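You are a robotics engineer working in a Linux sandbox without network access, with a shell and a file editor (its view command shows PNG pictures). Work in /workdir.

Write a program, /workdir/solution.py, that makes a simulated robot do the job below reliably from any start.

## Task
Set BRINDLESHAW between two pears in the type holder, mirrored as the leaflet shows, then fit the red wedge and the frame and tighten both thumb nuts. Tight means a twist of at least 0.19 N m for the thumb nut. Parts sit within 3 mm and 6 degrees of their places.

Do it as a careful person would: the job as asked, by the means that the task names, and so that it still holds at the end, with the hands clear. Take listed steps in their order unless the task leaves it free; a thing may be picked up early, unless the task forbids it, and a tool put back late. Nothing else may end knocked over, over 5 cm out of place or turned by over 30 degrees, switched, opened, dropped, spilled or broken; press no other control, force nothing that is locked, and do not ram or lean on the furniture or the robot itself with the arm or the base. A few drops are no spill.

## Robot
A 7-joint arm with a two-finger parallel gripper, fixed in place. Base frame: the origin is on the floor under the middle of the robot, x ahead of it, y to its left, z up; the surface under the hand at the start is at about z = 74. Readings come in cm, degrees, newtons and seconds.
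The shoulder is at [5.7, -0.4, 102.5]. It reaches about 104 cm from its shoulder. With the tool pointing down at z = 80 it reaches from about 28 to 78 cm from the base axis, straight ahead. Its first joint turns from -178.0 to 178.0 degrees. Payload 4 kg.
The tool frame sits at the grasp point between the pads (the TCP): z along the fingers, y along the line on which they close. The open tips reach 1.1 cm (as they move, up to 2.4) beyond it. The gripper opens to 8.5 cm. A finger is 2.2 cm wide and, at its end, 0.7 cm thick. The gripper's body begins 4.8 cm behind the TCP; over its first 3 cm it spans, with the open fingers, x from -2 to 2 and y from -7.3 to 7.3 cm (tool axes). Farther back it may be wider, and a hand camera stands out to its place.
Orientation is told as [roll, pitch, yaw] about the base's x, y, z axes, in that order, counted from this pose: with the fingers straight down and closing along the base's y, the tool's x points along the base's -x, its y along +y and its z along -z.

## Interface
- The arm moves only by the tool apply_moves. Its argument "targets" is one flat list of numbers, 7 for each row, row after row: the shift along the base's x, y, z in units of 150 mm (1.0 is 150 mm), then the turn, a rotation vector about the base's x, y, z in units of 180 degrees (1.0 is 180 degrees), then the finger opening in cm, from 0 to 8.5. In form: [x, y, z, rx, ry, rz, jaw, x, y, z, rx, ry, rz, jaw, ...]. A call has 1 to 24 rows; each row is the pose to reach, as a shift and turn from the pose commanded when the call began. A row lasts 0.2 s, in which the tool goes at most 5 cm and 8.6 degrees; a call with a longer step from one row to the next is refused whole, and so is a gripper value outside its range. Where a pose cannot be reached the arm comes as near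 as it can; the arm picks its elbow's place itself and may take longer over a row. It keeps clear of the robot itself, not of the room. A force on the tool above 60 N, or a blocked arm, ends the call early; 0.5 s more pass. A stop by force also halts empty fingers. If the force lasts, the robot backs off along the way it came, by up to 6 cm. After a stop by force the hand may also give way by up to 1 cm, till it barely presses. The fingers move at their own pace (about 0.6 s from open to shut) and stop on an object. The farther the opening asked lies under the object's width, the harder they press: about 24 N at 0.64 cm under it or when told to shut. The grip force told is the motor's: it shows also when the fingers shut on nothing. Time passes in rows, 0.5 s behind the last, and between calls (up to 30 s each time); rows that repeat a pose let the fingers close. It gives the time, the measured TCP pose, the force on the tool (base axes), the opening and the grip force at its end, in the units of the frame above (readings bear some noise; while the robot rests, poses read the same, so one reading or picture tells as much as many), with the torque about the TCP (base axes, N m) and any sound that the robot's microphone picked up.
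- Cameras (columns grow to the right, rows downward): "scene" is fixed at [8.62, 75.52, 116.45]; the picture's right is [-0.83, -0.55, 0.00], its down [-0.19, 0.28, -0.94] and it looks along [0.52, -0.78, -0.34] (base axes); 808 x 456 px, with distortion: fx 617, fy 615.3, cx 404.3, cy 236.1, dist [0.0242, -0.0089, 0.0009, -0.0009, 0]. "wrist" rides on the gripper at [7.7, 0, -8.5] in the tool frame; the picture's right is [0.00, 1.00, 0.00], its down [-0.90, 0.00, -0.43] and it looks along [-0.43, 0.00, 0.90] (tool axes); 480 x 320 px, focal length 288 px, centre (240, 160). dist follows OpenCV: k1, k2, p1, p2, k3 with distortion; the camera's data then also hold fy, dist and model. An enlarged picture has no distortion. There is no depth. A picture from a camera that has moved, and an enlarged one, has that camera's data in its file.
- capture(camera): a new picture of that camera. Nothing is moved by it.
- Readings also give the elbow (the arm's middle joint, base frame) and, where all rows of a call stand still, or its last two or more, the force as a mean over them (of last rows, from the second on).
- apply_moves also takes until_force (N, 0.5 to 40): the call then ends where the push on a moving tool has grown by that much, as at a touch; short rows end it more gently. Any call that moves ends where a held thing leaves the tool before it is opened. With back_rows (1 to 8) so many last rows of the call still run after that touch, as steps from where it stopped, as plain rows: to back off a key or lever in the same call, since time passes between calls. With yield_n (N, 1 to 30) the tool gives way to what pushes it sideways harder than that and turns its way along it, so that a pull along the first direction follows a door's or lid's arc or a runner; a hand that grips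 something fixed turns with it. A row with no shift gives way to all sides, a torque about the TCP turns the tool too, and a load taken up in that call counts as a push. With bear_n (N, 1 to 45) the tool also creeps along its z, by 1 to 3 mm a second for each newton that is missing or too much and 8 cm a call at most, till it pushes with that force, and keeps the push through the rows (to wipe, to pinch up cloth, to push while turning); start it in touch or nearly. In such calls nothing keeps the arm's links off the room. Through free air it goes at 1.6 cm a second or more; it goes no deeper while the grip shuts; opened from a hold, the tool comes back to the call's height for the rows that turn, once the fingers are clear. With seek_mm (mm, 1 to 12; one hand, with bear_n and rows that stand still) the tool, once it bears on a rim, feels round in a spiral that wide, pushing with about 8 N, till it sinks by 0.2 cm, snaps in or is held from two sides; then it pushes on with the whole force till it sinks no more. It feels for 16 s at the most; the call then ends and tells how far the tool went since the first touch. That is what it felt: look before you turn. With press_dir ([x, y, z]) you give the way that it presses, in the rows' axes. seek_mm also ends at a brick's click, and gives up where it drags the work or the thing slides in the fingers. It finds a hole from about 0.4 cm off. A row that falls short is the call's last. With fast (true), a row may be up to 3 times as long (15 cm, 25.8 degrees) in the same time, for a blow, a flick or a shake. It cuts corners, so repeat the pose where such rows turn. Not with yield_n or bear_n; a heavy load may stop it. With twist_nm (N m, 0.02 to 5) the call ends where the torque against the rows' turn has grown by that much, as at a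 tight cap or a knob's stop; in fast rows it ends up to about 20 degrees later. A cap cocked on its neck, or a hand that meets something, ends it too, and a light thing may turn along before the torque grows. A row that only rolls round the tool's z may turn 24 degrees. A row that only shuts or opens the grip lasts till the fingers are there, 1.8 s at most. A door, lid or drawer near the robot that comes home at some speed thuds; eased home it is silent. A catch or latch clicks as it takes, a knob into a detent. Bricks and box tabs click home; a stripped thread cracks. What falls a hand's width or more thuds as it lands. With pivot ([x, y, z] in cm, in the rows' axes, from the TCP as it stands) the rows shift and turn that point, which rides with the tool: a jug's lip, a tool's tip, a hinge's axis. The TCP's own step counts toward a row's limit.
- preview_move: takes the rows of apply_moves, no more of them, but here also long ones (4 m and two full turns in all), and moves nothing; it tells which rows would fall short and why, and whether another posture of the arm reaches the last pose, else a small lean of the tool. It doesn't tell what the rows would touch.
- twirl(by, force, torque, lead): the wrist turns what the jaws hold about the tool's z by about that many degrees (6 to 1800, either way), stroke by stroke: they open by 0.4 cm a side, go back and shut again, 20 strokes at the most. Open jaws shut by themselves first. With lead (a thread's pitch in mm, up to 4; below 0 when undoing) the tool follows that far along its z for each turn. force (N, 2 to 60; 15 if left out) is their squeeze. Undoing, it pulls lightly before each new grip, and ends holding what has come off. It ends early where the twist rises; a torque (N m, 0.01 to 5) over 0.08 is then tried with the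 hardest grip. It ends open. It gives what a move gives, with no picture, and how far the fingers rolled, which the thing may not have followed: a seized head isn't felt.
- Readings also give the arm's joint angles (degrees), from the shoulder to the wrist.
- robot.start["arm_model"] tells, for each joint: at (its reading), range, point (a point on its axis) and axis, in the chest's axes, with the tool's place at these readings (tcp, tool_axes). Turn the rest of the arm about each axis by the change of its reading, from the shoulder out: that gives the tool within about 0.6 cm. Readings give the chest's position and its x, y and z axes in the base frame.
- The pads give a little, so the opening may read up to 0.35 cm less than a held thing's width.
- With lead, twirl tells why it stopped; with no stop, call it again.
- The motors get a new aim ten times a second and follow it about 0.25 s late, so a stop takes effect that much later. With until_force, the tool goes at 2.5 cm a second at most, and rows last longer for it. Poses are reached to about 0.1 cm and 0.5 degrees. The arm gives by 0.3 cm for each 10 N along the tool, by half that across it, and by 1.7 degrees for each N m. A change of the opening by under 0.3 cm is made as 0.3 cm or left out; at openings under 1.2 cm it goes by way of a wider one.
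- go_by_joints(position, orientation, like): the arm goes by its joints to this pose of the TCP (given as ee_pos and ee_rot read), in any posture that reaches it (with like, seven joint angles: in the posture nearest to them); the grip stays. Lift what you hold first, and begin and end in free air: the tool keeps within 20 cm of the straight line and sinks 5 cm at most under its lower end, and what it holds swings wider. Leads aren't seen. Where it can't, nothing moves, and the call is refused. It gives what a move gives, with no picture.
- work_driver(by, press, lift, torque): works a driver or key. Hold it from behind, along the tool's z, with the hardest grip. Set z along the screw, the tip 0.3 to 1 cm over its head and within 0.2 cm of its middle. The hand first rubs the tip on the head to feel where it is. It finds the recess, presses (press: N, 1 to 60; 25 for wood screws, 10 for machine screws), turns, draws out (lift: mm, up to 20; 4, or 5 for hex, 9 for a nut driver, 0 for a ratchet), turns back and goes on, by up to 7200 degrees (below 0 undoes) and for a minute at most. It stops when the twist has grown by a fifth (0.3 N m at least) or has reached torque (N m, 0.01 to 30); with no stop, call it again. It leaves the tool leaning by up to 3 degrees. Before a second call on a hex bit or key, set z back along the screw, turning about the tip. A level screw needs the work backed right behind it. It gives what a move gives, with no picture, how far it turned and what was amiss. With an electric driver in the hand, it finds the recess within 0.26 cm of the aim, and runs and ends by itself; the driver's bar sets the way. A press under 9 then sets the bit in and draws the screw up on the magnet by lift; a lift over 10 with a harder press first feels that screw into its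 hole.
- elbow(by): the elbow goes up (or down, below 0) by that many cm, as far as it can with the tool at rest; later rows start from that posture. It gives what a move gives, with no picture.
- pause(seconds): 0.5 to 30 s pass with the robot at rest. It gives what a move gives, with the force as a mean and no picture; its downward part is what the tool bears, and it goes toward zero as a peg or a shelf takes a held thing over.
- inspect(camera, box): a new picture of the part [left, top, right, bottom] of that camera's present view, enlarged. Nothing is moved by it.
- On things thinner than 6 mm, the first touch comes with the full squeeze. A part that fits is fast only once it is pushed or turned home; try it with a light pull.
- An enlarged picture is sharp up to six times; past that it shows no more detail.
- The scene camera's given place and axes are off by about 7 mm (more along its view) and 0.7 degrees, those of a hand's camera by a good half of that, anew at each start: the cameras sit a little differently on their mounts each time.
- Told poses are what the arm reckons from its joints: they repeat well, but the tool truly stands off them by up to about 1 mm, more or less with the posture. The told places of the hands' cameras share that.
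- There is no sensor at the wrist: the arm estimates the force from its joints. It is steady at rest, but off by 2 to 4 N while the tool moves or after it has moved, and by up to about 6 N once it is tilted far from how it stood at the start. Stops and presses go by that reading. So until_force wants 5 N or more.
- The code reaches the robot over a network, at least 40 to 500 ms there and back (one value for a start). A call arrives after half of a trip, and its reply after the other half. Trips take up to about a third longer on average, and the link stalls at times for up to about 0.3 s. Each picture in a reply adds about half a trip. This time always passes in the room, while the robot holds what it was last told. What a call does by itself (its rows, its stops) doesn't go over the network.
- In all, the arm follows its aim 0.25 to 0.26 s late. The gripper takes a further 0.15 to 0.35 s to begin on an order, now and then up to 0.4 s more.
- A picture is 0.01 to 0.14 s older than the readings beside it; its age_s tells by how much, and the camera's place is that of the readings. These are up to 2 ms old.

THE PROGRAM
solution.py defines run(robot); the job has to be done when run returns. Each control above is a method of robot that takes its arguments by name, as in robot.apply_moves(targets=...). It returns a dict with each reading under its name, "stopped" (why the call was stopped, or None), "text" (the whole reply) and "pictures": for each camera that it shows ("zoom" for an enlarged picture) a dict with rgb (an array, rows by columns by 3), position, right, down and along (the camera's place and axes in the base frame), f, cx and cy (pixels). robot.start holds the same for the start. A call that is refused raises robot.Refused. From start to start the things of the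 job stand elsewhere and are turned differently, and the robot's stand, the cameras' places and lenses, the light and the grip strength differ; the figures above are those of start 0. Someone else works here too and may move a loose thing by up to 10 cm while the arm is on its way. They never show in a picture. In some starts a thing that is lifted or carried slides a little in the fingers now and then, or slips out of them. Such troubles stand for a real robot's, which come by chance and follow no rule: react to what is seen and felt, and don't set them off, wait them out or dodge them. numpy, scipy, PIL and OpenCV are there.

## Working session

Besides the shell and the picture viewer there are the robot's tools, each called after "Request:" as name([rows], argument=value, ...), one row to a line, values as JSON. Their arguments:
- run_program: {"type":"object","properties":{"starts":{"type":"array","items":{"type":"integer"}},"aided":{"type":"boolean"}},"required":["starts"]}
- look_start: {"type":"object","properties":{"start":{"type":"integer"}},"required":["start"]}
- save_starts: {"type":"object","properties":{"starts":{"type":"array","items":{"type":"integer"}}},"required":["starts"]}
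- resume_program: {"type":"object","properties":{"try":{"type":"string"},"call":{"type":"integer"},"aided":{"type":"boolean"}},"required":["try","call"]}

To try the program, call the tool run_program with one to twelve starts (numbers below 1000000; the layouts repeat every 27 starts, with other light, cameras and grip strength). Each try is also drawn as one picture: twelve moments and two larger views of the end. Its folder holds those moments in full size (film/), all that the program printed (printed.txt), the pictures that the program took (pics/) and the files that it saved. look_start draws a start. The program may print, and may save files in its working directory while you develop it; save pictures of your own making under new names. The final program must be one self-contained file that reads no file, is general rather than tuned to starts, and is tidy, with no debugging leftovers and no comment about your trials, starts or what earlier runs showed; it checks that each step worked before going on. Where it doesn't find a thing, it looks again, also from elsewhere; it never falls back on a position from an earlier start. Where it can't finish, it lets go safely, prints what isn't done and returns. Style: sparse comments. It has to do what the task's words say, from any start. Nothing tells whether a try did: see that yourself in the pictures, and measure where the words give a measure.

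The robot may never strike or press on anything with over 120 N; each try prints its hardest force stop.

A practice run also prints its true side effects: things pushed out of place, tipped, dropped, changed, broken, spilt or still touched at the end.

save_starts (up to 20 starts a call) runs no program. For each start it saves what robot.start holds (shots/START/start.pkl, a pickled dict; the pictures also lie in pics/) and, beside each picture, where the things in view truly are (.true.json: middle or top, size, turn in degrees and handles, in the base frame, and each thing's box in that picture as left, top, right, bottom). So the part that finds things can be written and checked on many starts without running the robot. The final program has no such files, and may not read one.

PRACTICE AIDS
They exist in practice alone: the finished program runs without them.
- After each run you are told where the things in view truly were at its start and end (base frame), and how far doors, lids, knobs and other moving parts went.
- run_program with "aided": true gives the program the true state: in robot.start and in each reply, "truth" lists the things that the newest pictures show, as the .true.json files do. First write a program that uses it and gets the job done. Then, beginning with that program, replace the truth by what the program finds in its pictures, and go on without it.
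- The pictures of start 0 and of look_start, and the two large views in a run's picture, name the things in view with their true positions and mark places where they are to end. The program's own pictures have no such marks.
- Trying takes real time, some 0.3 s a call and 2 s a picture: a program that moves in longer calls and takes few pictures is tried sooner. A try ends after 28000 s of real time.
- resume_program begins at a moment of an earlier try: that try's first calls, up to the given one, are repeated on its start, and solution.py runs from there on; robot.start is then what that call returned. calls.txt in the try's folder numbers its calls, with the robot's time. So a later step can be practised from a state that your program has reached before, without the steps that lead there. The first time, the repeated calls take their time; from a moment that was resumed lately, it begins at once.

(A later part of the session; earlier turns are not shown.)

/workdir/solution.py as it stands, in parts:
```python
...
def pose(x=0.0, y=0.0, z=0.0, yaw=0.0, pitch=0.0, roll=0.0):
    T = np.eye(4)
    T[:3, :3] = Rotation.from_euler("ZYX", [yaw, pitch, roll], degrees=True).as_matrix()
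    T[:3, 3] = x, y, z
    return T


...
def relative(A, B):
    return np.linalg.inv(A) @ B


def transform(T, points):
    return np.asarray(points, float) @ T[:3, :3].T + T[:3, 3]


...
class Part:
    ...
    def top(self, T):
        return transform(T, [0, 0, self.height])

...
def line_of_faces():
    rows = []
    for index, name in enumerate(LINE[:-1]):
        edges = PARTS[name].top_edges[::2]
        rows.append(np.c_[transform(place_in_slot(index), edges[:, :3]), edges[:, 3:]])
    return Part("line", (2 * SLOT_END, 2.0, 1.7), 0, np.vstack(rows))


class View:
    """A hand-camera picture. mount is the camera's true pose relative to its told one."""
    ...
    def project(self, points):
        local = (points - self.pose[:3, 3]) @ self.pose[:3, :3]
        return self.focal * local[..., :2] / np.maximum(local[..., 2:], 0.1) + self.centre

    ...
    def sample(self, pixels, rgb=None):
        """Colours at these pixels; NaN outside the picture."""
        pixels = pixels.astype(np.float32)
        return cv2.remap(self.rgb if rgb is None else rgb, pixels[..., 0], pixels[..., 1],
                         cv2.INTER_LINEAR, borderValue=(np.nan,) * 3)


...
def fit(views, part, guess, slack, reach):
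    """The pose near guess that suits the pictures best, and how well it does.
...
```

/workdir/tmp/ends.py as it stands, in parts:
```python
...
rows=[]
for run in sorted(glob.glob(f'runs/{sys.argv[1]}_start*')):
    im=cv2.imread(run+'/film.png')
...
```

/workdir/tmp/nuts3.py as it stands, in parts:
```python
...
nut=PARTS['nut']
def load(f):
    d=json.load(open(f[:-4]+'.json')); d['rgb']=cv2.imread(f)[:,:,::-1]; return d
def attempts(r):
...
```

Request:
run_program(starts=[118,119,120,121,122,123,124,125,126,127,128,129], aided=false)

```text
start 118: the program ran to its end; ended at 1080 s after 445 calls; force stops 0; side effects: none; picture: runs/054_start118/film.png
truly, at the start (base frame, cm): pear ornament middle [48.5, 32.4, 75.6], turned 100.0 degrees; letter b type middle [53.9, 26.4, 75.6], turned 8.0 degrees; letter r type middle [50.2, -30.8, 75.6], turned -106.0 degrees; letter i type middle [42.8, 32.7, 75.6], turned -97.0 degrees; letter n type middle [53.0, -43.2, 75.6], turned 90.0 degrees; letter d type middle [42.5, 27.0, 75.6], turned -95.0 degrees; letter l type middle [48.9, -36.3, 75.6], turned 158.0 degrees; letter e type middle [54.4, -37.7, 75.6], turned -98.0 degrees; letter s type middle [48.2, 26.7, 75.6], turned -83.0 degrees; letter h type middle [54.4, 37.8, 75.6], turned -104.0 degrees; letter a type middle [43.1, 38.4, 75.6], turned -179.0 degrees; letter w type middle [48.8, 38.1, 75.6], turned -106.0 degrees; pear ornament middle [47.5, -41.9, 75.6], turned -100.0 degrees; locking wedge middle [43.3, -35.0, 75.4], turned -14.0 degrees; locking frame middle [62.1, -4.1, 75.7], turned -94.0 degrees; thumb nut middle [70.3, 14.3, 74.5], turned -101.0 degrees
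truly, at the end (base frame, cm): pear ornament middle [51.5, 3.4, 77.2], turned -90.0 degrees; letter b type middle [51.5, -13.3, 77.2], turned -90.0 degrees; letter r type middle [51.5, -11.7, 77.2], turned -90.0 degrees; letter i type middle [51.5, -10.5, 77.2], turned -90.0 degrees; letter n type middle [51.5, -9.3, 77.2], turned -90.0 degrees; letter d type middle [51.5, -7.7, 77.2], turned -90.0 degrees; letter l type middle [51.5, -6.3, 77.2], turned -90.0 degrees; letter e type middle [51.5, -4.9, 77.2], turned -90.0 degrees; letter s type middle [51.5, -3.4, 77.2], turned -90.0 degrees; letter h type middle [51.5, -1.9, 77.2], turned -90.0 degrees; letter a type middle [51.5, -0.3, 77.2], turned -90.0 degrees; letter w type middle [51.5, 1.6, 77.2], turned -90.0 degrees; pear ornament middle [51.5, -14.8, 77.2], turned -90.0 degrees; locking wedge middle [51.5, 4.7, 77.0], turned -90.0 degrees; locking frame middle [51.6, -5.1, 76.9], turned -90.0 degrees; thumb nut middle [51.5, -19.0, 77.7], turned 17.0 degrees
Done: the line is set and wedged, the frame is on and both nuts are tight.

start 119: the program ran to its end; ended at 1055 s after 435 calls; force stops 0; side effects: none; picture: runs/054_start119/film.png
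truly, at the start (base frame, cm): pear ornament middle [50.3, 28.5, 75.6], turned 80.0 degrees; letter b type middle [53.2, 21.0, 75.6], turned -13.0 degrees; letter r type middle [48.9, -32.8, 75.6], turned -67.0 degrees; letter i type middle [45.0, 30.7, 75.6], turned -118.0 degrees; letter n type middle [59.0, -40.6, 75.6], turned 130.0 degrees; letter d type middle [42.8, 25.5, 75.6], turned -116.0 degrees; letter l type middle [51.4, -37.9, 75.6], turned -163.0 degrees; letter e type middle [56.5, -35.4, 75.6], turned -58.0 degrees; letter s type middle [48.0, 23.2, 75.6], turned -104.0 degrees; letter h type middle [57.8, 31.4, 75.6], turned -125.0 degrees; letter a type middle [47.3, 36.0, 75.6], turned 160.0 degrees; letter w type middle [52.5, 33.7, 75.6], turned -127.0 degrees; pear ornament middle [53.9, -43.1, 75.6], turned -60.0 degrees; locking wedge middle [46.3, -40.4, 75.4], turned 26.0 degrees; locking frame middle [62.7, -4.2, 75.7], turned -90.0 degrees; thumb nut middle [68.3, 15.4, 74.5], turned -100.0 degrees
truly, at the end (base frame, cm): pear ornament middle [51.5, -14.7, 77.2], turned -90.0 degrees; letter b type middle [51.5, -13.2, 77.2], turned -90.0 degrees; letter r type middle [51.5, -11.7, 77.2], turned -90.0 degrees; letter i type middle [51.5, -10.4, 77.2], turned -90.0 degrees; letter n type middle [51.5, -9.2, 77.2], turned -90.0 degrees; letter d type middle [51.5, -7.7, 77.2], turned -90.0 degrees; letter l type middle [51.5, -6.2, 77.2], turned -90.0 degrees; letter e type middle [51.5, -4.9, 77.2], turned -90.0 degrees; letter s type middle [51.5, -3.4, 77.2], turned -90.0 degrees; letter h type middle [51.5, -1.9, 77.2], turned -90.0 degrees; letter a type middle [51.5, -0.3, 77.2], turned -90.0 degrees; letter w type middle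 [51.5, 1.7, 77.2], turned -90.0 degrees; pear ornament middle [51.5, 3.5, 77.2], turned -90.0 degrees; locking wedge middle [51.5, 4.7, 77.0], turned 90.0 degrees; locking frame middle [51.5, -5.0, 76.9], turned -90.0 degrees; thumb nut middle [51.5, 9.0, 77.7], turned -45.0 degrees
Done: the line is set and wedged, the frame is on and both nuts are tight.

start 120: the program ran to its end; ended at 1078 s after 466 calls; force stops 0; side effects: none; picture: runs/054_start120/film.png
truly, at the start (base frame, cm): pear ornament middle [60.7, 24.0, 75.6], turned 118.0 degrees; letter b type middle [67.6, 19.9, 75.6], turned 26.0 degrees; letter r type middle [55.8, -38.9, 75.6], turned -104.0 degrees; letter i type middle [55.1, 22.5, 75.6], turned -79.0 degrees; letter n type middle [59.0, -51.2, 75.6], turned 92.0 degrees; letter d type middle [56.6, 17.0, 75.6], turned -78.0 degrees; letter l type middle [54.6, -44.5, 75.6], turned 160.0 degrees; letter e type middle [60.2, -45.6, 75.6], turned -96.0 degrees; letter s type middle [62.1, 18.5, 75.6], turned -66.0 degrees; letter h type middle [64.7, 31.0, 75.6], turned -86.0 degrees; letter a type middle [53.7, 28.0, 75.6], turned -162.0 degrees; letter w type middle [59.2, 29.5, 75.6], turned -88.0 degrees; pear ornament middle [53.5, -50.1, 75.6], turned -98.0 degrees; locking wedge middle [49.1, -43.3, 75.4], turned -12.0 degrees; locking frame middle [68.6, -13.2, 75.7], turned -106.0 degrees; thumb nut middle [64.3, 8.0, 74.5], turned -69.0 degrees
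truly, at the end (base frame, cm): pear ornament middle [56.5, -19.8, 77.2], turned -90.0 degrees; letter b type middle [56.5, -18.3, 77.2], turned -90.0 degrees; letter r type middle [56.5, -16.8, 77.2], turned -90.0 degrees; letter i type middle [56.5, -15.5, 77.2], turned -90.0 degrees; letter n type middle [56.5, -14.3, 77.2], turned -90.0 degrees; letter d type middle [56.5, -12.8, 77.2], turned -90.0 degrees; letter l type middle [56.5, -11.3, 77.2], turned -90.0 degrees; letter e type middle [56.5, -10.0, 77.2], turned -90.0 degrees; letter s type middle [56.5, -8.5, 77.2], turned -90.0 degrees; letter h type middle [56.5, -7.0, 77.2], turned -90.0 degrees; letter a type middle [56.5, -5.4, 77.2], turned -90.0 degrees; letter w type middle [56.5, -3.4, 77.2], turned -90.0 degrees; pear ornament middle [56.5, -1.6, 77.2], turned -90.0 degrees; locking wedge middle [56.5, -0.4, 77.0], turned -90.0 degrees; locking frame middle [56.6, -10.0, 76.9], turned -90.0 degrees; thumb nut middle [56.5, -24.0, 77.7], turned -15.0 degrees
Done: the line is set and wedged, the frame is on and both nuts are tight.

start 121: the program ran to its end; ended at 1273 s after 553 calls; force stops 0; side effects: none; picture: runs/054_start121/film.png
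truly, at the start (base frame, cm): pear ornament middle [51.4, 34.6, 75.6], turned 122.0 degrees; letter b type middle [58.7, 31.1, 75.6], turned 30.0 degrees; letter r type middle [60.4, -28.7, 75.6], turned -90.0 degrees; letter i type middle [46.0, 32.7, 75.6], turned -75.0 degrees; letter n type middle [66.5, -39.9, 75.6], turned 106.0 degrees; letter d type middle [47.9, 27.3, 75.6], turned -73.0 degrees; letter l type middle [60.6, -34.4, 75.6], turned 174.0 degrees; letter e type middle [66.3, -34.2, 75.6], turned -82.0 degrees; letter s type middle [53.3, 29.2, 75.6], turned -61.0 degrees; letter h type middle [54.9, 41.9, 75.6], turned -82.0 degrees; letter a type middle [44.2, 38.1, 75.6], turned -157.0 degrees; letter w type middle [49.5, 40.0, 75.6], turned -84.0 degrees; pear ornament middle [60.8, -40.1, 75.6], turned -84.0 degrees; locking wedge middle [54.9, -34.6, 75.4], turned 2.0 degrees; locking frame middle [67.8, 0.3, 75.7], turned -85.0 degrees; thumb nut middle [75.7, 13.3, 74.5], turned -113.0 degrees
truly, at the end (base frame, cm): pear ornament middle [56.5, 8.5, 77.2], turned -90.0 degrees; letter b type middle [56.5, -8.3, 77.2], turned -90.0 degrees; letter r type middle [56.5, -6.7, 77.2], turned -90.0 degrees; letter i type middle [56.5, -5.4, 77.2], turned -90.0 degrees; letter n type middle [56.5, -4.2, 77.2], turned -90.0 degrees; letter d type middle [56.5, -2.7, 77.2], turned -90.0 degrees; letter l type middle [56.5, -1.3, 77.2], turned -90.0 degrees; letter e type middle [56.5, 0.1, 77.2], turned -90.0 degrees; letter s type middle [56.5, 1.7, 77.2], turned -90.0 degrees; letter h type middle [56.5, 3.2, 77.2], turned -90.0 degrees; letter a type middle [56.5, 4.8, 77.2], turned -90.0 degrees; letter w type middle [56.5, 6.7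, 77.2], turned -90.0 degrees; pear ornament middle [56.5, -9.8, 77.2], turned -90.0 degrees; locking wedge middle [56.5, 9.9, 77.0], turned 90.0 degrees; locking frame middle [56.6, 0.0, 76.9], turned -90.0 degrees; thumb nut middle [56.5, -14.0, 77.7], turned 9.0 degrees
Trying again: W left the fingers
Done: the line is set and wedged, the frame is on and both nuts are tight.

start 122: the program ran to its end; ended at 1151 s after 502 calls; force stops 0; side effects: none; picture: runs/054_start122/film.png
truly, at the start (base frame, cm): pear ornament middle [64.9, 26.2, 75.6], turned 100.0 degrees; letter b type middle [70.2, 20.2, 75.6], turned 8.0 degrees; letter r type middle [60.1, -41.1, 75.6], turned -106.0 degrees; letter i type middle [59.2, 26.5, 75.6], turned -97.0 degrees; letter n type middle [62.9, -53.5, 75.6], turned 90.0 degrees; letter d type middle [58.9, 20.8, 75.6], turned -96.0 degrees; letter l type middle [58.7, -46.6, 75.6], turned 158.0 degrees; letter e type middle [64.2, -48.0, 75.6], turned -98.0 degrees; letter s type middle [64.5, 20.5, 75.6], turned -84.0 degrees; letter h type middle [70.9, 31.6, 75.6], turned -104.0 degrees; letter a type middle [59.5, 32.2, 75.6], turned -180.0 degrees; letter w type middle [65.2, 31.9, 75.6], turned -106.0 degrees; pear ornament middle [57.3, -52.2, 75.6], turned -100.0 degrees; locking wedge middle [53.2, -45.3, 75.4], turned -14.0 degrees; locking frame middle [72.3, -16.1, 75.7], turned -96.0 degrees; thumb nut middle [70.9, 5.1, 74.5], turned -61.0 degrees
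truly, at the end (base frame, cm): pear ornament middle [61.5, -1.5, 77.2], turned -90.0 degrees; letter b type middle [61.5, -18.3, 77.2], turned -90.0 degrees; letter r type middle [61.5, -16.7, 77.2], turned -90.0 degrees; letter i type middle [61.5, -15.4, 77.2], turned -90.0 degrees; letter n type middle [61.5, -14.2, 77.2], turned -90.0 degrees; letter d type middle [61.5, -12.7, 77.2], turned -90.0 degrees; letter l type middle [61.5, -11.2, 77.2], turned -90.0 degrees; letter e type middle [61.5, -9.8, 77.2], turned -90.0 degrees; letter s type middle [61.5, -8.4, 77.2], turned -90.0 degrees; letter h type middle [61.5, -6.8, 77.2], turned -90.0 degrees; letter a type middle [61.5, -5.2, 77.2], turned -90.0 degrees; letter w type middle [61.5, -3.3, 77.2], turned -90.0 degrees; pear ornament middle [61.5, -19.8, 77.2], turned -90.0 degrees; locking wedge middle [61.5, -0.2, 77.0], turned -90.0 degrees; locking frame middle [61.5, -10.1, 76.9], turned -90.0 degrees; thumb nut middle [61.5, -24.0, 77.7], turned -1.0 degrees
Done: the line is set and wedged, the frame is on and both nuts are tight.

start 123: the program ran to its end; ended at 1084 s after 438 calls; force stops 0; side effects: none; picture: runs/054_start123/film.png
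truly, at the start (base frame, cm): pear ornament middle [51.2, 35.2, 75.6], turned 118.0 degrees; letter b type middle [58.2, 31.1, 75.6], turned 26.0 degrees; letter r type middle [53.4, -32.2, 75.6], turned -120.0 degrees; letter i type middle [45.7, 33.7, 75.6], turned -79.0 degrees; letter n type middle [53.1, -45.0, 75.6], turned 76.0 degrees; letter d type middle [47.2, 28.2, 75.6], turned -77.0 degrees; letter l type middle [50.7, -37.3, 75.6], turned 144.0 degrees; letter e type middle [55.8, -39.9, 75.6], turned -112.0 degrees; letter s type middle [52.7, 29.7, 75.6], turned -66.0 degrees; letter h type middle [55.2, 42.2, 75.6], turned -86.0 degrees; letter a type middle [44.2, 39.2, 75.6], turned -161.0 degrees; letter w type middle [49.7, 40.7, 75.6], turned -88.0 degrees; pear ornament middle [48.1, -42.3, 75.6], turned -114.0 degrees; locking wedge middle [45.7, -34.7, 75.4], turned -28.0 degrees; locking frame middle [61.1, 3.0, 75.7], turned -89.0 degrees; thumb nut middle [70.4, 17.2, 74.5], turned -88.0 degrees
truly, at the end (base frame, cm): pear ornament middle [51.5, 8.6, 77.2], turned -90.0 degrees; letter b type middle [51.5, -8.2, 77.2], turned -90.0 degrees; letter r type middle [51.5, -6.7, 77.2], turned -90.0 degrees; letter i type middle [51.5, -5.4, 77.2], turned -90.0 degrees; letter n type middle [51.5, -4.2, 77.2], turned -90.0 degrees; letter d type middle [51.5, -2.7, 77.2], turned -90.0 degrees; letter l type middle [51.5, -1.2, 77.2], turned -90.0 degrees; letter e type middle [51.5, 0.2, 77.2], turned -90.0 degrees; letter s type middle [51.5, 1.6, 77.2], turned -90.0 degrees; letter h type middle [51.5, 3.2, 77.2], turned -90.0 degrees; letter a type middle [51.5, 4.7, 77.2], turned -90.0 degrees; letter w type middle [51.5, 6.7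, 77.2], turned -90.0 degrees; pear ornament middle [51.5, -9.7, 77.2], turned -90.0 degrees; locking wedge middle [51.5, 9.9, 77.0], turned -90.0 degrees; locking frame middle [51.6, 0.0, 76.9], turned -90.0 degrees; thumb nut middle [51.5, 14.0, 77.7], turned 66.0 degrees
Done: the line is set and wedged, the frame is on and both nuts are tight.

start 124: the program ran to its end; ended at 1242 s after 530 calls; force stops 0; side effects: none; picture: runs/054_start124/film.png
truly, at the start (base frame, cm): pear ornament middle [55.0, 15.9, 75.6], turned 89.0 degrees; letter b type middle [59.1, 9.0, 75.6], turned -3.0 degrees; letter r type middle [52.9, -47.3, 75.6], turned -97.0 degrees; letter i type middle [49.4, 17.3, 75.6], turned -108.0 degrees; letter n type middle [57.7, -59.1, 75.6], turned 99.0 degrees; letter d type middle [48.1, 11.8, 75.6], turned -106.0 degrees; letter l type middle [52.5, -52.9, 75.6], turned 167.0 degrees; letter e type middle [58.2, -53.4, 75.6], turned -89.0 degrees; letter s type middle [53.6, 10.4, 75.6], turned -95.0 degrees; letter h type middle [61.9, 20.1, 75.6], turned -115.0 degrees; letter a type middle [50.8, 22.8, 75.6], turned 170.0 degrees; letter w type middle [56.3, 21.5, 75.6], turned -117.0 degrees; pear ornament middle [52.0, -58.6, 75.6], turned -91.0 degrees; locking wedge middle [46.8, -52.5, 75.4], turned -5.0 degrees; locking frame middle [60.9, -18.1, 75.7], turned -90.0 degrees; thumb nut middle [70.6, 7.7, 74.5], turned -71.0 degrees
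truly, at the end (base frame, cm): pear ornament middle [51.5, -24.8, 77.2], turned -90.0 degrees; letter b type middle [51.5, -23.3, 77.2], turned -90.0 degrees; letter r type middle [51.5, -21.7, 77.2], turned -90.0 degrees; letter i type middle [51.5, -20.5, 77.2], turned -90.0 degrees; letter n type middle [51.5, -19.3, 77.2], turned -90.0 degrees; letter d type middle [51.5, -17.8, 77.2], turned -90.0 degrees; letter l type middle [51.5, -16.3, 77.2], turned -90.0 degrees; letter e type middle [51.5, -14.9, 77.2], turned -90.0 degrees; letter s type middle [51.5, -13.4, 77.2], turned -90.0 degrees; letter h type middle [51.5, -11.8, 77.2], turned -90.0 degrees; letter a type middle [51.5, -10.3, 77.2], turned -90.0 degrees; letter w type middle [51.5, -8.3, 77.2], turned -90.0 degrees; pear ornament middle [51.5, -6.5, 77.2], turned -90.0 degrees; locking wedge middle [51.5, -5.3, 77.0], turned -90.0 degrees; locking frame middle [51.5, -15.0, 76.9], turned -90.0 degrees; thumb nut middle [51.5, -29.0, 77.7], turned -76.0 degrees
Done: the line is set and wedged, the frame is on and both nuts are tight.

start 125: the program ran to its end; ended at 1353 s after 478 calls; force stops 0; side effects: none; picture: runs/054_start125/film.png
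truly, at the start (base frame, cm): pear ornament middle [52.8, 22.5, 75.6], turned 109.0 degrees; letter b type middle [59.0, 17.4, 75.6], turned 16.0 degrees; letter r type middle [48.0, -42.9, 75.6], turned -131.0 degrees; letter i type middle [47.1, 22.0, 75.6], turned -89.0 degrees; letter n type middle [45.2, -55.4, 75.6], turned 65.0 degrees; letter d type middle [47.7, 16.3, 75.6], turned -87.0 degrees; letter l type middle [44.4, -47.4, 75.6], turned 133.0 degrees; letter e type middle [48.8, -51.0, 75.6], turned -123.0 degrees; letter s type middle [53.3, 16.9, 75.6], turned -75.0 degrees; letter h type middle [57.9, 28.7, 75.6], turned -96.0 degrees; letter a type middle [46.6, 27.7, 75.6], turned -171.0 degrees; letter w type middle [52.3, 28.2, 75.6], turned -98.0 degrees; pear ornament middle [40.8, -51.8, 75.6], turned -125.0 degrees; locking wedge middle [39.9, -43.8, 75.4], turned -39.0 degrees; locking frame middle [61.6, -8.6, 75.7], turned -95.0 degrees; thumb nut middle [70.5, 4.2, 74.5], turned -118.0 degrees
truly, at the end (base frame, cm): pear ornament middle [51.5, -1.4, 77.2], turned -90.0 degrees; letter b type middle [51.5, -18.2, 77.2], turned -90.0 degrees; letter r type middle [51.5, -16.7, 77.2], turned -90.0 degrees; letter i type middle [51.5, -15.4, 77.2], turned -90.0 degrees; letter n type middle [51.5, -14.2, 77.2], turned -90.0 degrees; letter d type middle [51.5, -12.7, 77.2], turned -90.0 degrees; letter l type middle [51.5, -11.2, 77.2], turned -90.0 degrees; letter e type middle [51.5, -9.8, 77.2], turned -89.0 degrees; letter s type middle [51.5, -8.3, 77.2], turned -88.0 degrees; letter h type middle [51.5, -6.8, 77.2], turned -90.0 degrees; letter a type middle [51.5, -5.2, 77.2], turned -90.0 degrees; letter w type middle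 [51.5, -3.2, 77.2], turned -90.0 degrees; pear ornament middle [51.5, -19.7, 77.2], turned -90.0 degrees; locking wedge middle [51.5, -0.2, 77.0], turned -90.0 degrees; locking frame middle [51.5, -10.1, 76.9], turned -90.0 degrees; thumb nut middle [51.5, -24.0, 77.7], turned 152.0 degrees
Trying again: * left the fingers
Trying again: I left the fingers
Trying again: D left the fingers
Trying again: nut left the fingers
Done: the line is set and wedged, the frame is on and both nuts are tight.

start 126: the program ran to its end; ended at 1071 s after 432 calls; force stops 0; side effects: none; picture: runs/054_start126/film.png
truly, at the start (base frame, cm): pear ornament middle [50.0, 29.5, 75.6], turned 115.0 degrees; letter b type middle [56.8, 25.2, 75.6], turned 23.0 degrees; letter r type middle [50.2, -31.7, 75.6], turned -109.0 degrees; letter i type middle [44.4, 28.3, 75.6], turned -82.0 degrees; letter n type middle [52.6, -44.2, 75.6], turned 88.0 degrees; letter d type middle [45.6, 22.7, 75.6], turned -80.0 degrees; letter l type middle [48.7, -37.2, 75.6], turned 155.0 degrees; letter e type middle [54.1, -38.7, 75.6], turned -100.0 degrees; letter s type middle [51.2, 23.9, 75.6], turned -68.0 degrees; letter h type middle [54.4, 36.3, 75.6], turned -89.0 degrees; letter a type middle [43.2, 33.9, 75.6], turned -164.0 degrees; letter w type middle [48.8, 35.1, 75.6], turned -91.0 degrees; pear ornament middle [47.1, -42.6, 75.6], turned -102.0 degrees; locking wedge middle [43.2, -35.6, 75.4], turned -16.0 degrees; locking frame middle [62.2, -2.2, 75.7], turned -96.0 degrees; thumb nut middle [68.2, 19.1, 74.5], turned 112.0 degrees
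truly, at the end (base frame, cm): pear ornament middle [51.5, -14.8, 77.2], turned -90.0 degrees; letter b type middle [51.5, -13.3, 77.2], turned -90.0 degrees; letter r type middle [51.5, -11.7, 77.2], turned -90.0 degrees; letter n type middle [51.5, -9.3, 77.2], turned -90.0 degrees; letter d type middle [51.5, -7.8, 77.2], turned -90.0 degrees; letter l type middle [51.5, -6.3, 77.2], turned -90.0 degrees; letter e type middle [51.5, -4.9, 77.2], turned -90.0 degrees; letter s type middle [51.5, -3.5, 77.2], turned -90.0 degrees; letter h type middle [51.5, -2.0, 77.2], turned -90.0 degrees; letter a type middle [51.5, -0.4, 77.2], turned -90.0 degrees; letter w type middle [51.5, 1.6, 77.2], turned -90.0 degrees; pear ornament middle [51.5, 3.4, 77.2], turned -90.0 degrees; locking wedge middle [51.5, 4.6, 77.0], turned -90.0 degrees; locking frame middle [51.5, -5.1, 76.9], turned -90.0 degrees; thumb nut middle [51.5, 9.0, 77.7], turned 159.0 degrees; thumb nut middle [51.5, -19.0, 77.7], turned -12.0 degrees
Done: the line is set and wedged, the frame is on and both nuts are tight.

start 127: the program ran to its end; ended at 1171 s after 473 calls; force stops 0; side effects: none; picture: runs/054_start127/film.png
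truly, at the start (base frame, cm): pear ornament middle [52.9, 25.9, 75.6], turned 95.0 degrees; letter b type middle [57.7, 19.5, 75.6], turned 3.0 degrees; letter r type middle [49.7, -35.8, 75.6], turned -78.0 degrees; letter i type middle [47.2, 26.7, 75.6], turned -102.0 degrees; letter n type middle [58.1, -45.4, 75.6], turned 119.0 degrees; letter d type middle [46.4, 21.0, 75.6], turned -100.0 degrees; letter l type middle [51.1, -41.3, 75.6], turned -174.0 degrees; letter e type middle [56.6, -39.9, 75.6], turned -70.0 degrees; letter s type middle [52.1, 20.2, 75.6], turned -88.0 degrees; letter h type middle [59.3, 30.8, 75.6], turned -109.0 degrees; letter a type middle [48.0, 32.3, 75.6], turned 176.0 degrees; letter w type middle [53.6, 31.5, 75.6], turned -111.0 degrees; pear ornament middle [52.6, -46.9, 75.6], turned -71.0 degrees; locking wedge middle [45.6, -42.8, 75.4], turned 14.0 degrees; locking frame middle [63.3, -10.2, 75.7], turned -96.0 degrees; thumb nut middle [72.3, -0.9, 74.5], turned -65.0 degrees
truly, at the end (base frame, cm): pear ornament middle [51.5, -1.5, 77.2], turned -90.0 degrees; letter b type middle [51.5, -18.2, 77.2], turned -90.0 degrees; letter r type middle [51.5, -16.7, 77.2], turned -90.0 degrees; letter i type middle [51.5, -15.4, 77.2], turned -90.0 degrees; letter n type middle [51.5, -14.2, 77.2], turned -90.0 degrees; letter d type middle [51.5, -12.7, 77.2], turned -90.0 degrees; letter l type middle [51.5, -11.2, 77.2], turned -90.0 degrees; letter e type middle [51.5, -9.9, 77.2], turned -90.0 degrees; letter s type middle [51.5, -8.4, 77.2], turned -90.0 degrees; letter h type middle [51.5, -6.9, 77.2], turned -90.0 degrees; letter a type middle [51.5, -5.3, 77.2], turned -90.0 degrees; letter w type middle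 [51.5, -3.3, 77.2], turned -90.0 degrees; pear ornament middle [51.5, -19.7, 77.2], turned -90.0 degrees; locking wedge middle [51.5, -0.3, 77.0], turned 91.0 degrees; locking frame middle [51.6, -10.0, 76.9], turned -90.0 degrees; thumb nut middle [51.5, -24.0, 77.7], turned 52.0 degrees
Done: the line is set and wedged, the frame is on and both nuts are tight.

start 128: the program ran to its end; ended at 1171 s after 495 calls; force stops 0; side effects: none; picture: runs/054_start128/film.png
truly, at the start (base frame, cm): pear ornament middle [53.8, 26.8, 75.6], turned 94.0 degrees; letter b type middle [58.5, 20.3, 75.6], turned 2.0 degrees; letter r type middle [53.5, -38.3, 75.6], turned -82.0 degrees; letter i type middle [48.2, 27.7, 75.6], turned -103.0 degrees; letter n type middle [61.2, -48.4, 75.6], turned 115.0 degrees; letter d type middle [47.3, 22.1, 75.6], turned -102.0 degrees; letter l type middle [54.6, -43.9, 75.6], turned -178.0 degrees; letter e type middle [60.2, -42.8, 75.6], turned -74.0 degrees; letter s type middle [52.9, 21.2, 75.6], turned -90.0 degrees; letter h type middle [60.3, 31.5, 75.6], turned -110.0 degrees; letter a type middle [49.1, 33.3, 75.6], turned 174.0 degrees; letter w type middle [54.7, 32.4, 75.6], turned -112.0 degrees; pear ornament middle [55.6, -49.5, 75.6], turned -75.0 degrees; locking wedge middle [49.0, -44.9, 75.4], turned 10.0 degrees; locking frame middle [64.2, -6.3, 75.7], turned -96.0 degrees; thumb nut middle [73.2, -2.7, 74.5], turned -85.0 degrees
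truly, at the end (base frame, cm): pear ornament middle [51.5, -19.7, 77.2], turned -90.0 degrees; letter b type middle [51.5, -18.3, 77.2], turned -90.0 degrees; letter r type middle [51.5, -16.7, 77.2], turned -90.0 degrees; letter i type middle [51.5, -15.4, 77.2], turned -90.0 degrees; letter n type middle [51.5, -14.2, 77.2], turned -90.0 degrees; letter d type middle [51.5, -12.7, 77.2], turned -90.0 degrees; letter l type middle [51.5, -11.3, 77.2], turned -90.0 degrees; letter e type middle [51.5, -9.9, 77.2], turned -90.0 degrees; letter s type middle [51.5, -8.4, 77.2], turned -90.0 degrees; letter h type middle [51.5, -6.9, 77.2], turned -89.0 degrees; letter a type middle [51.5, -5.3, 77.2], turned -89.0 degrees; letter w type middle [51.5, -3.4, 77.2], turned -89.0 degrees; pear ornament middle [51.5, -1.5, 77.2], turned -89.0 degrees; locking wedge middle [51.5, -0.3, 77.0], turned 91.0 degrees; locking frame middle [51.5, -10.0, 76.9], turned -90.0 degrees; thumb nut middle [51.5, 4.0, 77.7], turned 62.0 degrees
Trying again: L left the fingers
Done: the line is set and wedged, the frame is on and both nuts are tight.

start 129: the program ran to its end; ended at 1131 s after 488 calls; force stops 0; side effects: none; picture: runs/054_start129/film.png
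truly, at the start (base frame, cm): pear ornament middle [60.7, 26.1, 75.6], turned 83.0 degrees; letter b type middle [64.1, 18.8, 75.6], turned -9.0 degrees; letter r type middle [59.5, -38.1, 75.6], turned -113.0 degrees; letter i type middle [55.3, 28.1, 75.6], turned -114.0 degrees; letter n type middle [60.8, -50.8, 75.6], turned 83.0 degrees; letter d type middle [53.4, 22.7, 75.6], turned -112.0 degrees; letter l type middle [57.5, -43.4, 75.6], turned 151.0 degrees; letter e type middle [62.8, -45.5, 75.6], turned -105.0 degrees; letter s type middle [58.7, 20.8, 75.6], turned -101.0 degrees; letter h type middle [68.0, 29.5, 75.6], turned -121.0 degrees; letter a type middle [57.3, 33.4, 75.6], turned 164.0 degrees; letter w type middle [62.6, 31.5, 75.6], turned -123.0 degrees; pear ornament middle [55.5, -48.8, 75.6], turned -107.0 degrees; locking wedge middle [52.2, -41.4, 75.4], turned -21.0 degrees; locking frame middle [71.5, -12.2, 75.7], turned -86.0 degrees; thumb nut middle [81.0, 6.0, 74.5], turned 119.0 degrees
truly, at the end (base frame, cm): pear ornament middle [61.5, -19.8, 77.2], turned -90.0 degrees; letter b type middle [61.5, -18.3, 77.2], turned -90.0 degrees; letter r type middle [61.5, -16.7, 77.2], turned -90.0 degrees; letter i type middle [61.5, -15.4, 77.2], turned -90.0 degrees; letter n type middle [61.5, -14.2, 77.2], turned -90.0 degrees; letter d type middle [61.5, -12.7, 77.2], turned -90.0 degrees; letter l type middle [61.5, -11.3, 77.2], turned -90.0 degrees; letter e type middle [61.5, -9.9, 77.2], turned -90.0 degrees; letter s type middle [61.5, -8.4, 77.2], turned -90.0 degrees; letter h type middle [61.5, -6.8, 77.2], turned -90.0 degrees; letter a type middle [61.5, -5.2, 77.2], turned -90.0 degrees; letter w type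 middle [61.5, -3.3, 77.2], turned -90.0 degrees; pear ornament middle [61.5, -1.4, 77.2], turned -90.0 degrees; locking wedge middle [61.5, -0.2, 77.0], turned -90.0 degrees; locking frame middle [61.6, -10.1, 76.9], turned -90.0 degrees; thumb nut middle [61.5, -24.0, 77.7], turned -90.0 degrees
Done: the line is set and wedged, the frame is on and both nuts are tight.
```

```bash
cd /workdir && cat > tmp/nuts4.py <<'EOF'
from nuts3 import *
line=line_of_faces(); tiles=[]
for run in sorted(glob.glob(f'runs/{sys.argv[1]}_start*')):
    r=run.split('/')[1]
    A=list(attempts(r)); fs,rough,views,mount,tint,holder,q=A[-1]
    out={}
    for f in [f for f in fs if 'zoom' in f][::-1][:30]:
        v=View(load(f),mount,tint)
        for side in (1,-1):
            seat=holder@pose(side*14,0,0.6)
            if side not in out and np.abs(v.project(nut.top(seat))-[240,160]).max()<110 and v.focal>500:
                T,q=fit([v],nut,seat,(0.1,0.1,0.5,0,1,1),0.4)
                out[side]=float(np.abs(relative(seat,T)[:3,3]*10).max().round(1)),float(round(q,2))
    print(r,'calibrations',len(A),'nut offset mm, fit',out)
    for f in [f for f in fs if 'wrist' in f][::-1]:
        v=View(load(f),mount,tint)
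        if np.linalg.norm(v.pose[:2,3]-holder[:2,3])<8 and v.pose[2,3]<108: break
    g=np.stack(np.meshgrid(np.linspace(-13,13,520),np.linspace(2.2,-2.2,88)),-1)
    P=transform(holder,np.concatenate([g,np.full(g.shape[:2]+(1,),1.7)],-1))
    im=np.nan_to_num(v.sample(v.project(P)))[:,:,::-1].clip(0,255).astype(np.uint8).copy(); cv2.putText(im,r[-3:],(2,14),0,0.5,(0,255,255),1); tiles.append(im)
while len(tiles)%2: tiles.append(np.zeros_like(tiles[0]))
cv2.imwrite('tmp/c.png',np.vstack([np.hstack(tiles[i:i+2]) for i in range(0,len(tiles),2)]))
EOF
python3 tmp/nuts4.py 054; cmp solution.py runs/054_start129/solution.py && echo same; cat runs/054_start*/printed.txt | sed 's/Trying again: .* left the fingers/slip/' | sort | uniq -c
```

```text
054_start118 calibrations 1 nut offset mm, fit {-1: (0.3, 0.89), 1: (0.3, 0.89)}
054_start119 calibrations 1 nut offset mm, fit {-1: (0.4, 0.77), 1: (0.5, 0.96)}
054_start120 calibrations 1 nut offset mm, fit {-1: (0.4, 0.91), 1: (0.5, 0.76)}
054_start121 calibrations 1 nut offset mm, fit {-1: (0.3, 0.94), 1: (0.4, 0.86)}
054_start122 calibrations 1 nut offset mm, fit {-1: (0.9, 0.79), 1: (0.7, 0.77)}
054_start123 calibrations 1 nut offset mm, fit {-1: (0.6, 0.89), 1: (0.8, 0.83)}
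054_start124 calibrations 1 nut offset mm, fit {-1: (0.4, 0.78), 1: (0.5, 0.79)}
054_start125 calibrations 1 nut offset mm, fit {-1: (0.6, 0.95), 1: (0.5, 0.81)}
054_start126 calibrations 1 nut offset mm, fit {-1: (0.5, 0.91), 1: (0.7, 0.74)}
054_start127 calibrations 1 nut offset mm, fit {-1: (0.3, 0.86), 1: (0.3, 0.8)}
054_start128 calibrations 1 nut offset mm, fit {-1: (0.3, 0.79), 1: (0.4, 0.77)}
054_start129 calibrations 1 nut offset mm, fit {-1: (0.4, 0.75), 1: (0.3, 0.86)}
same
     12 Done: the line is set and wedged, the frame is on and both nuts are tight.
      6 slip
```

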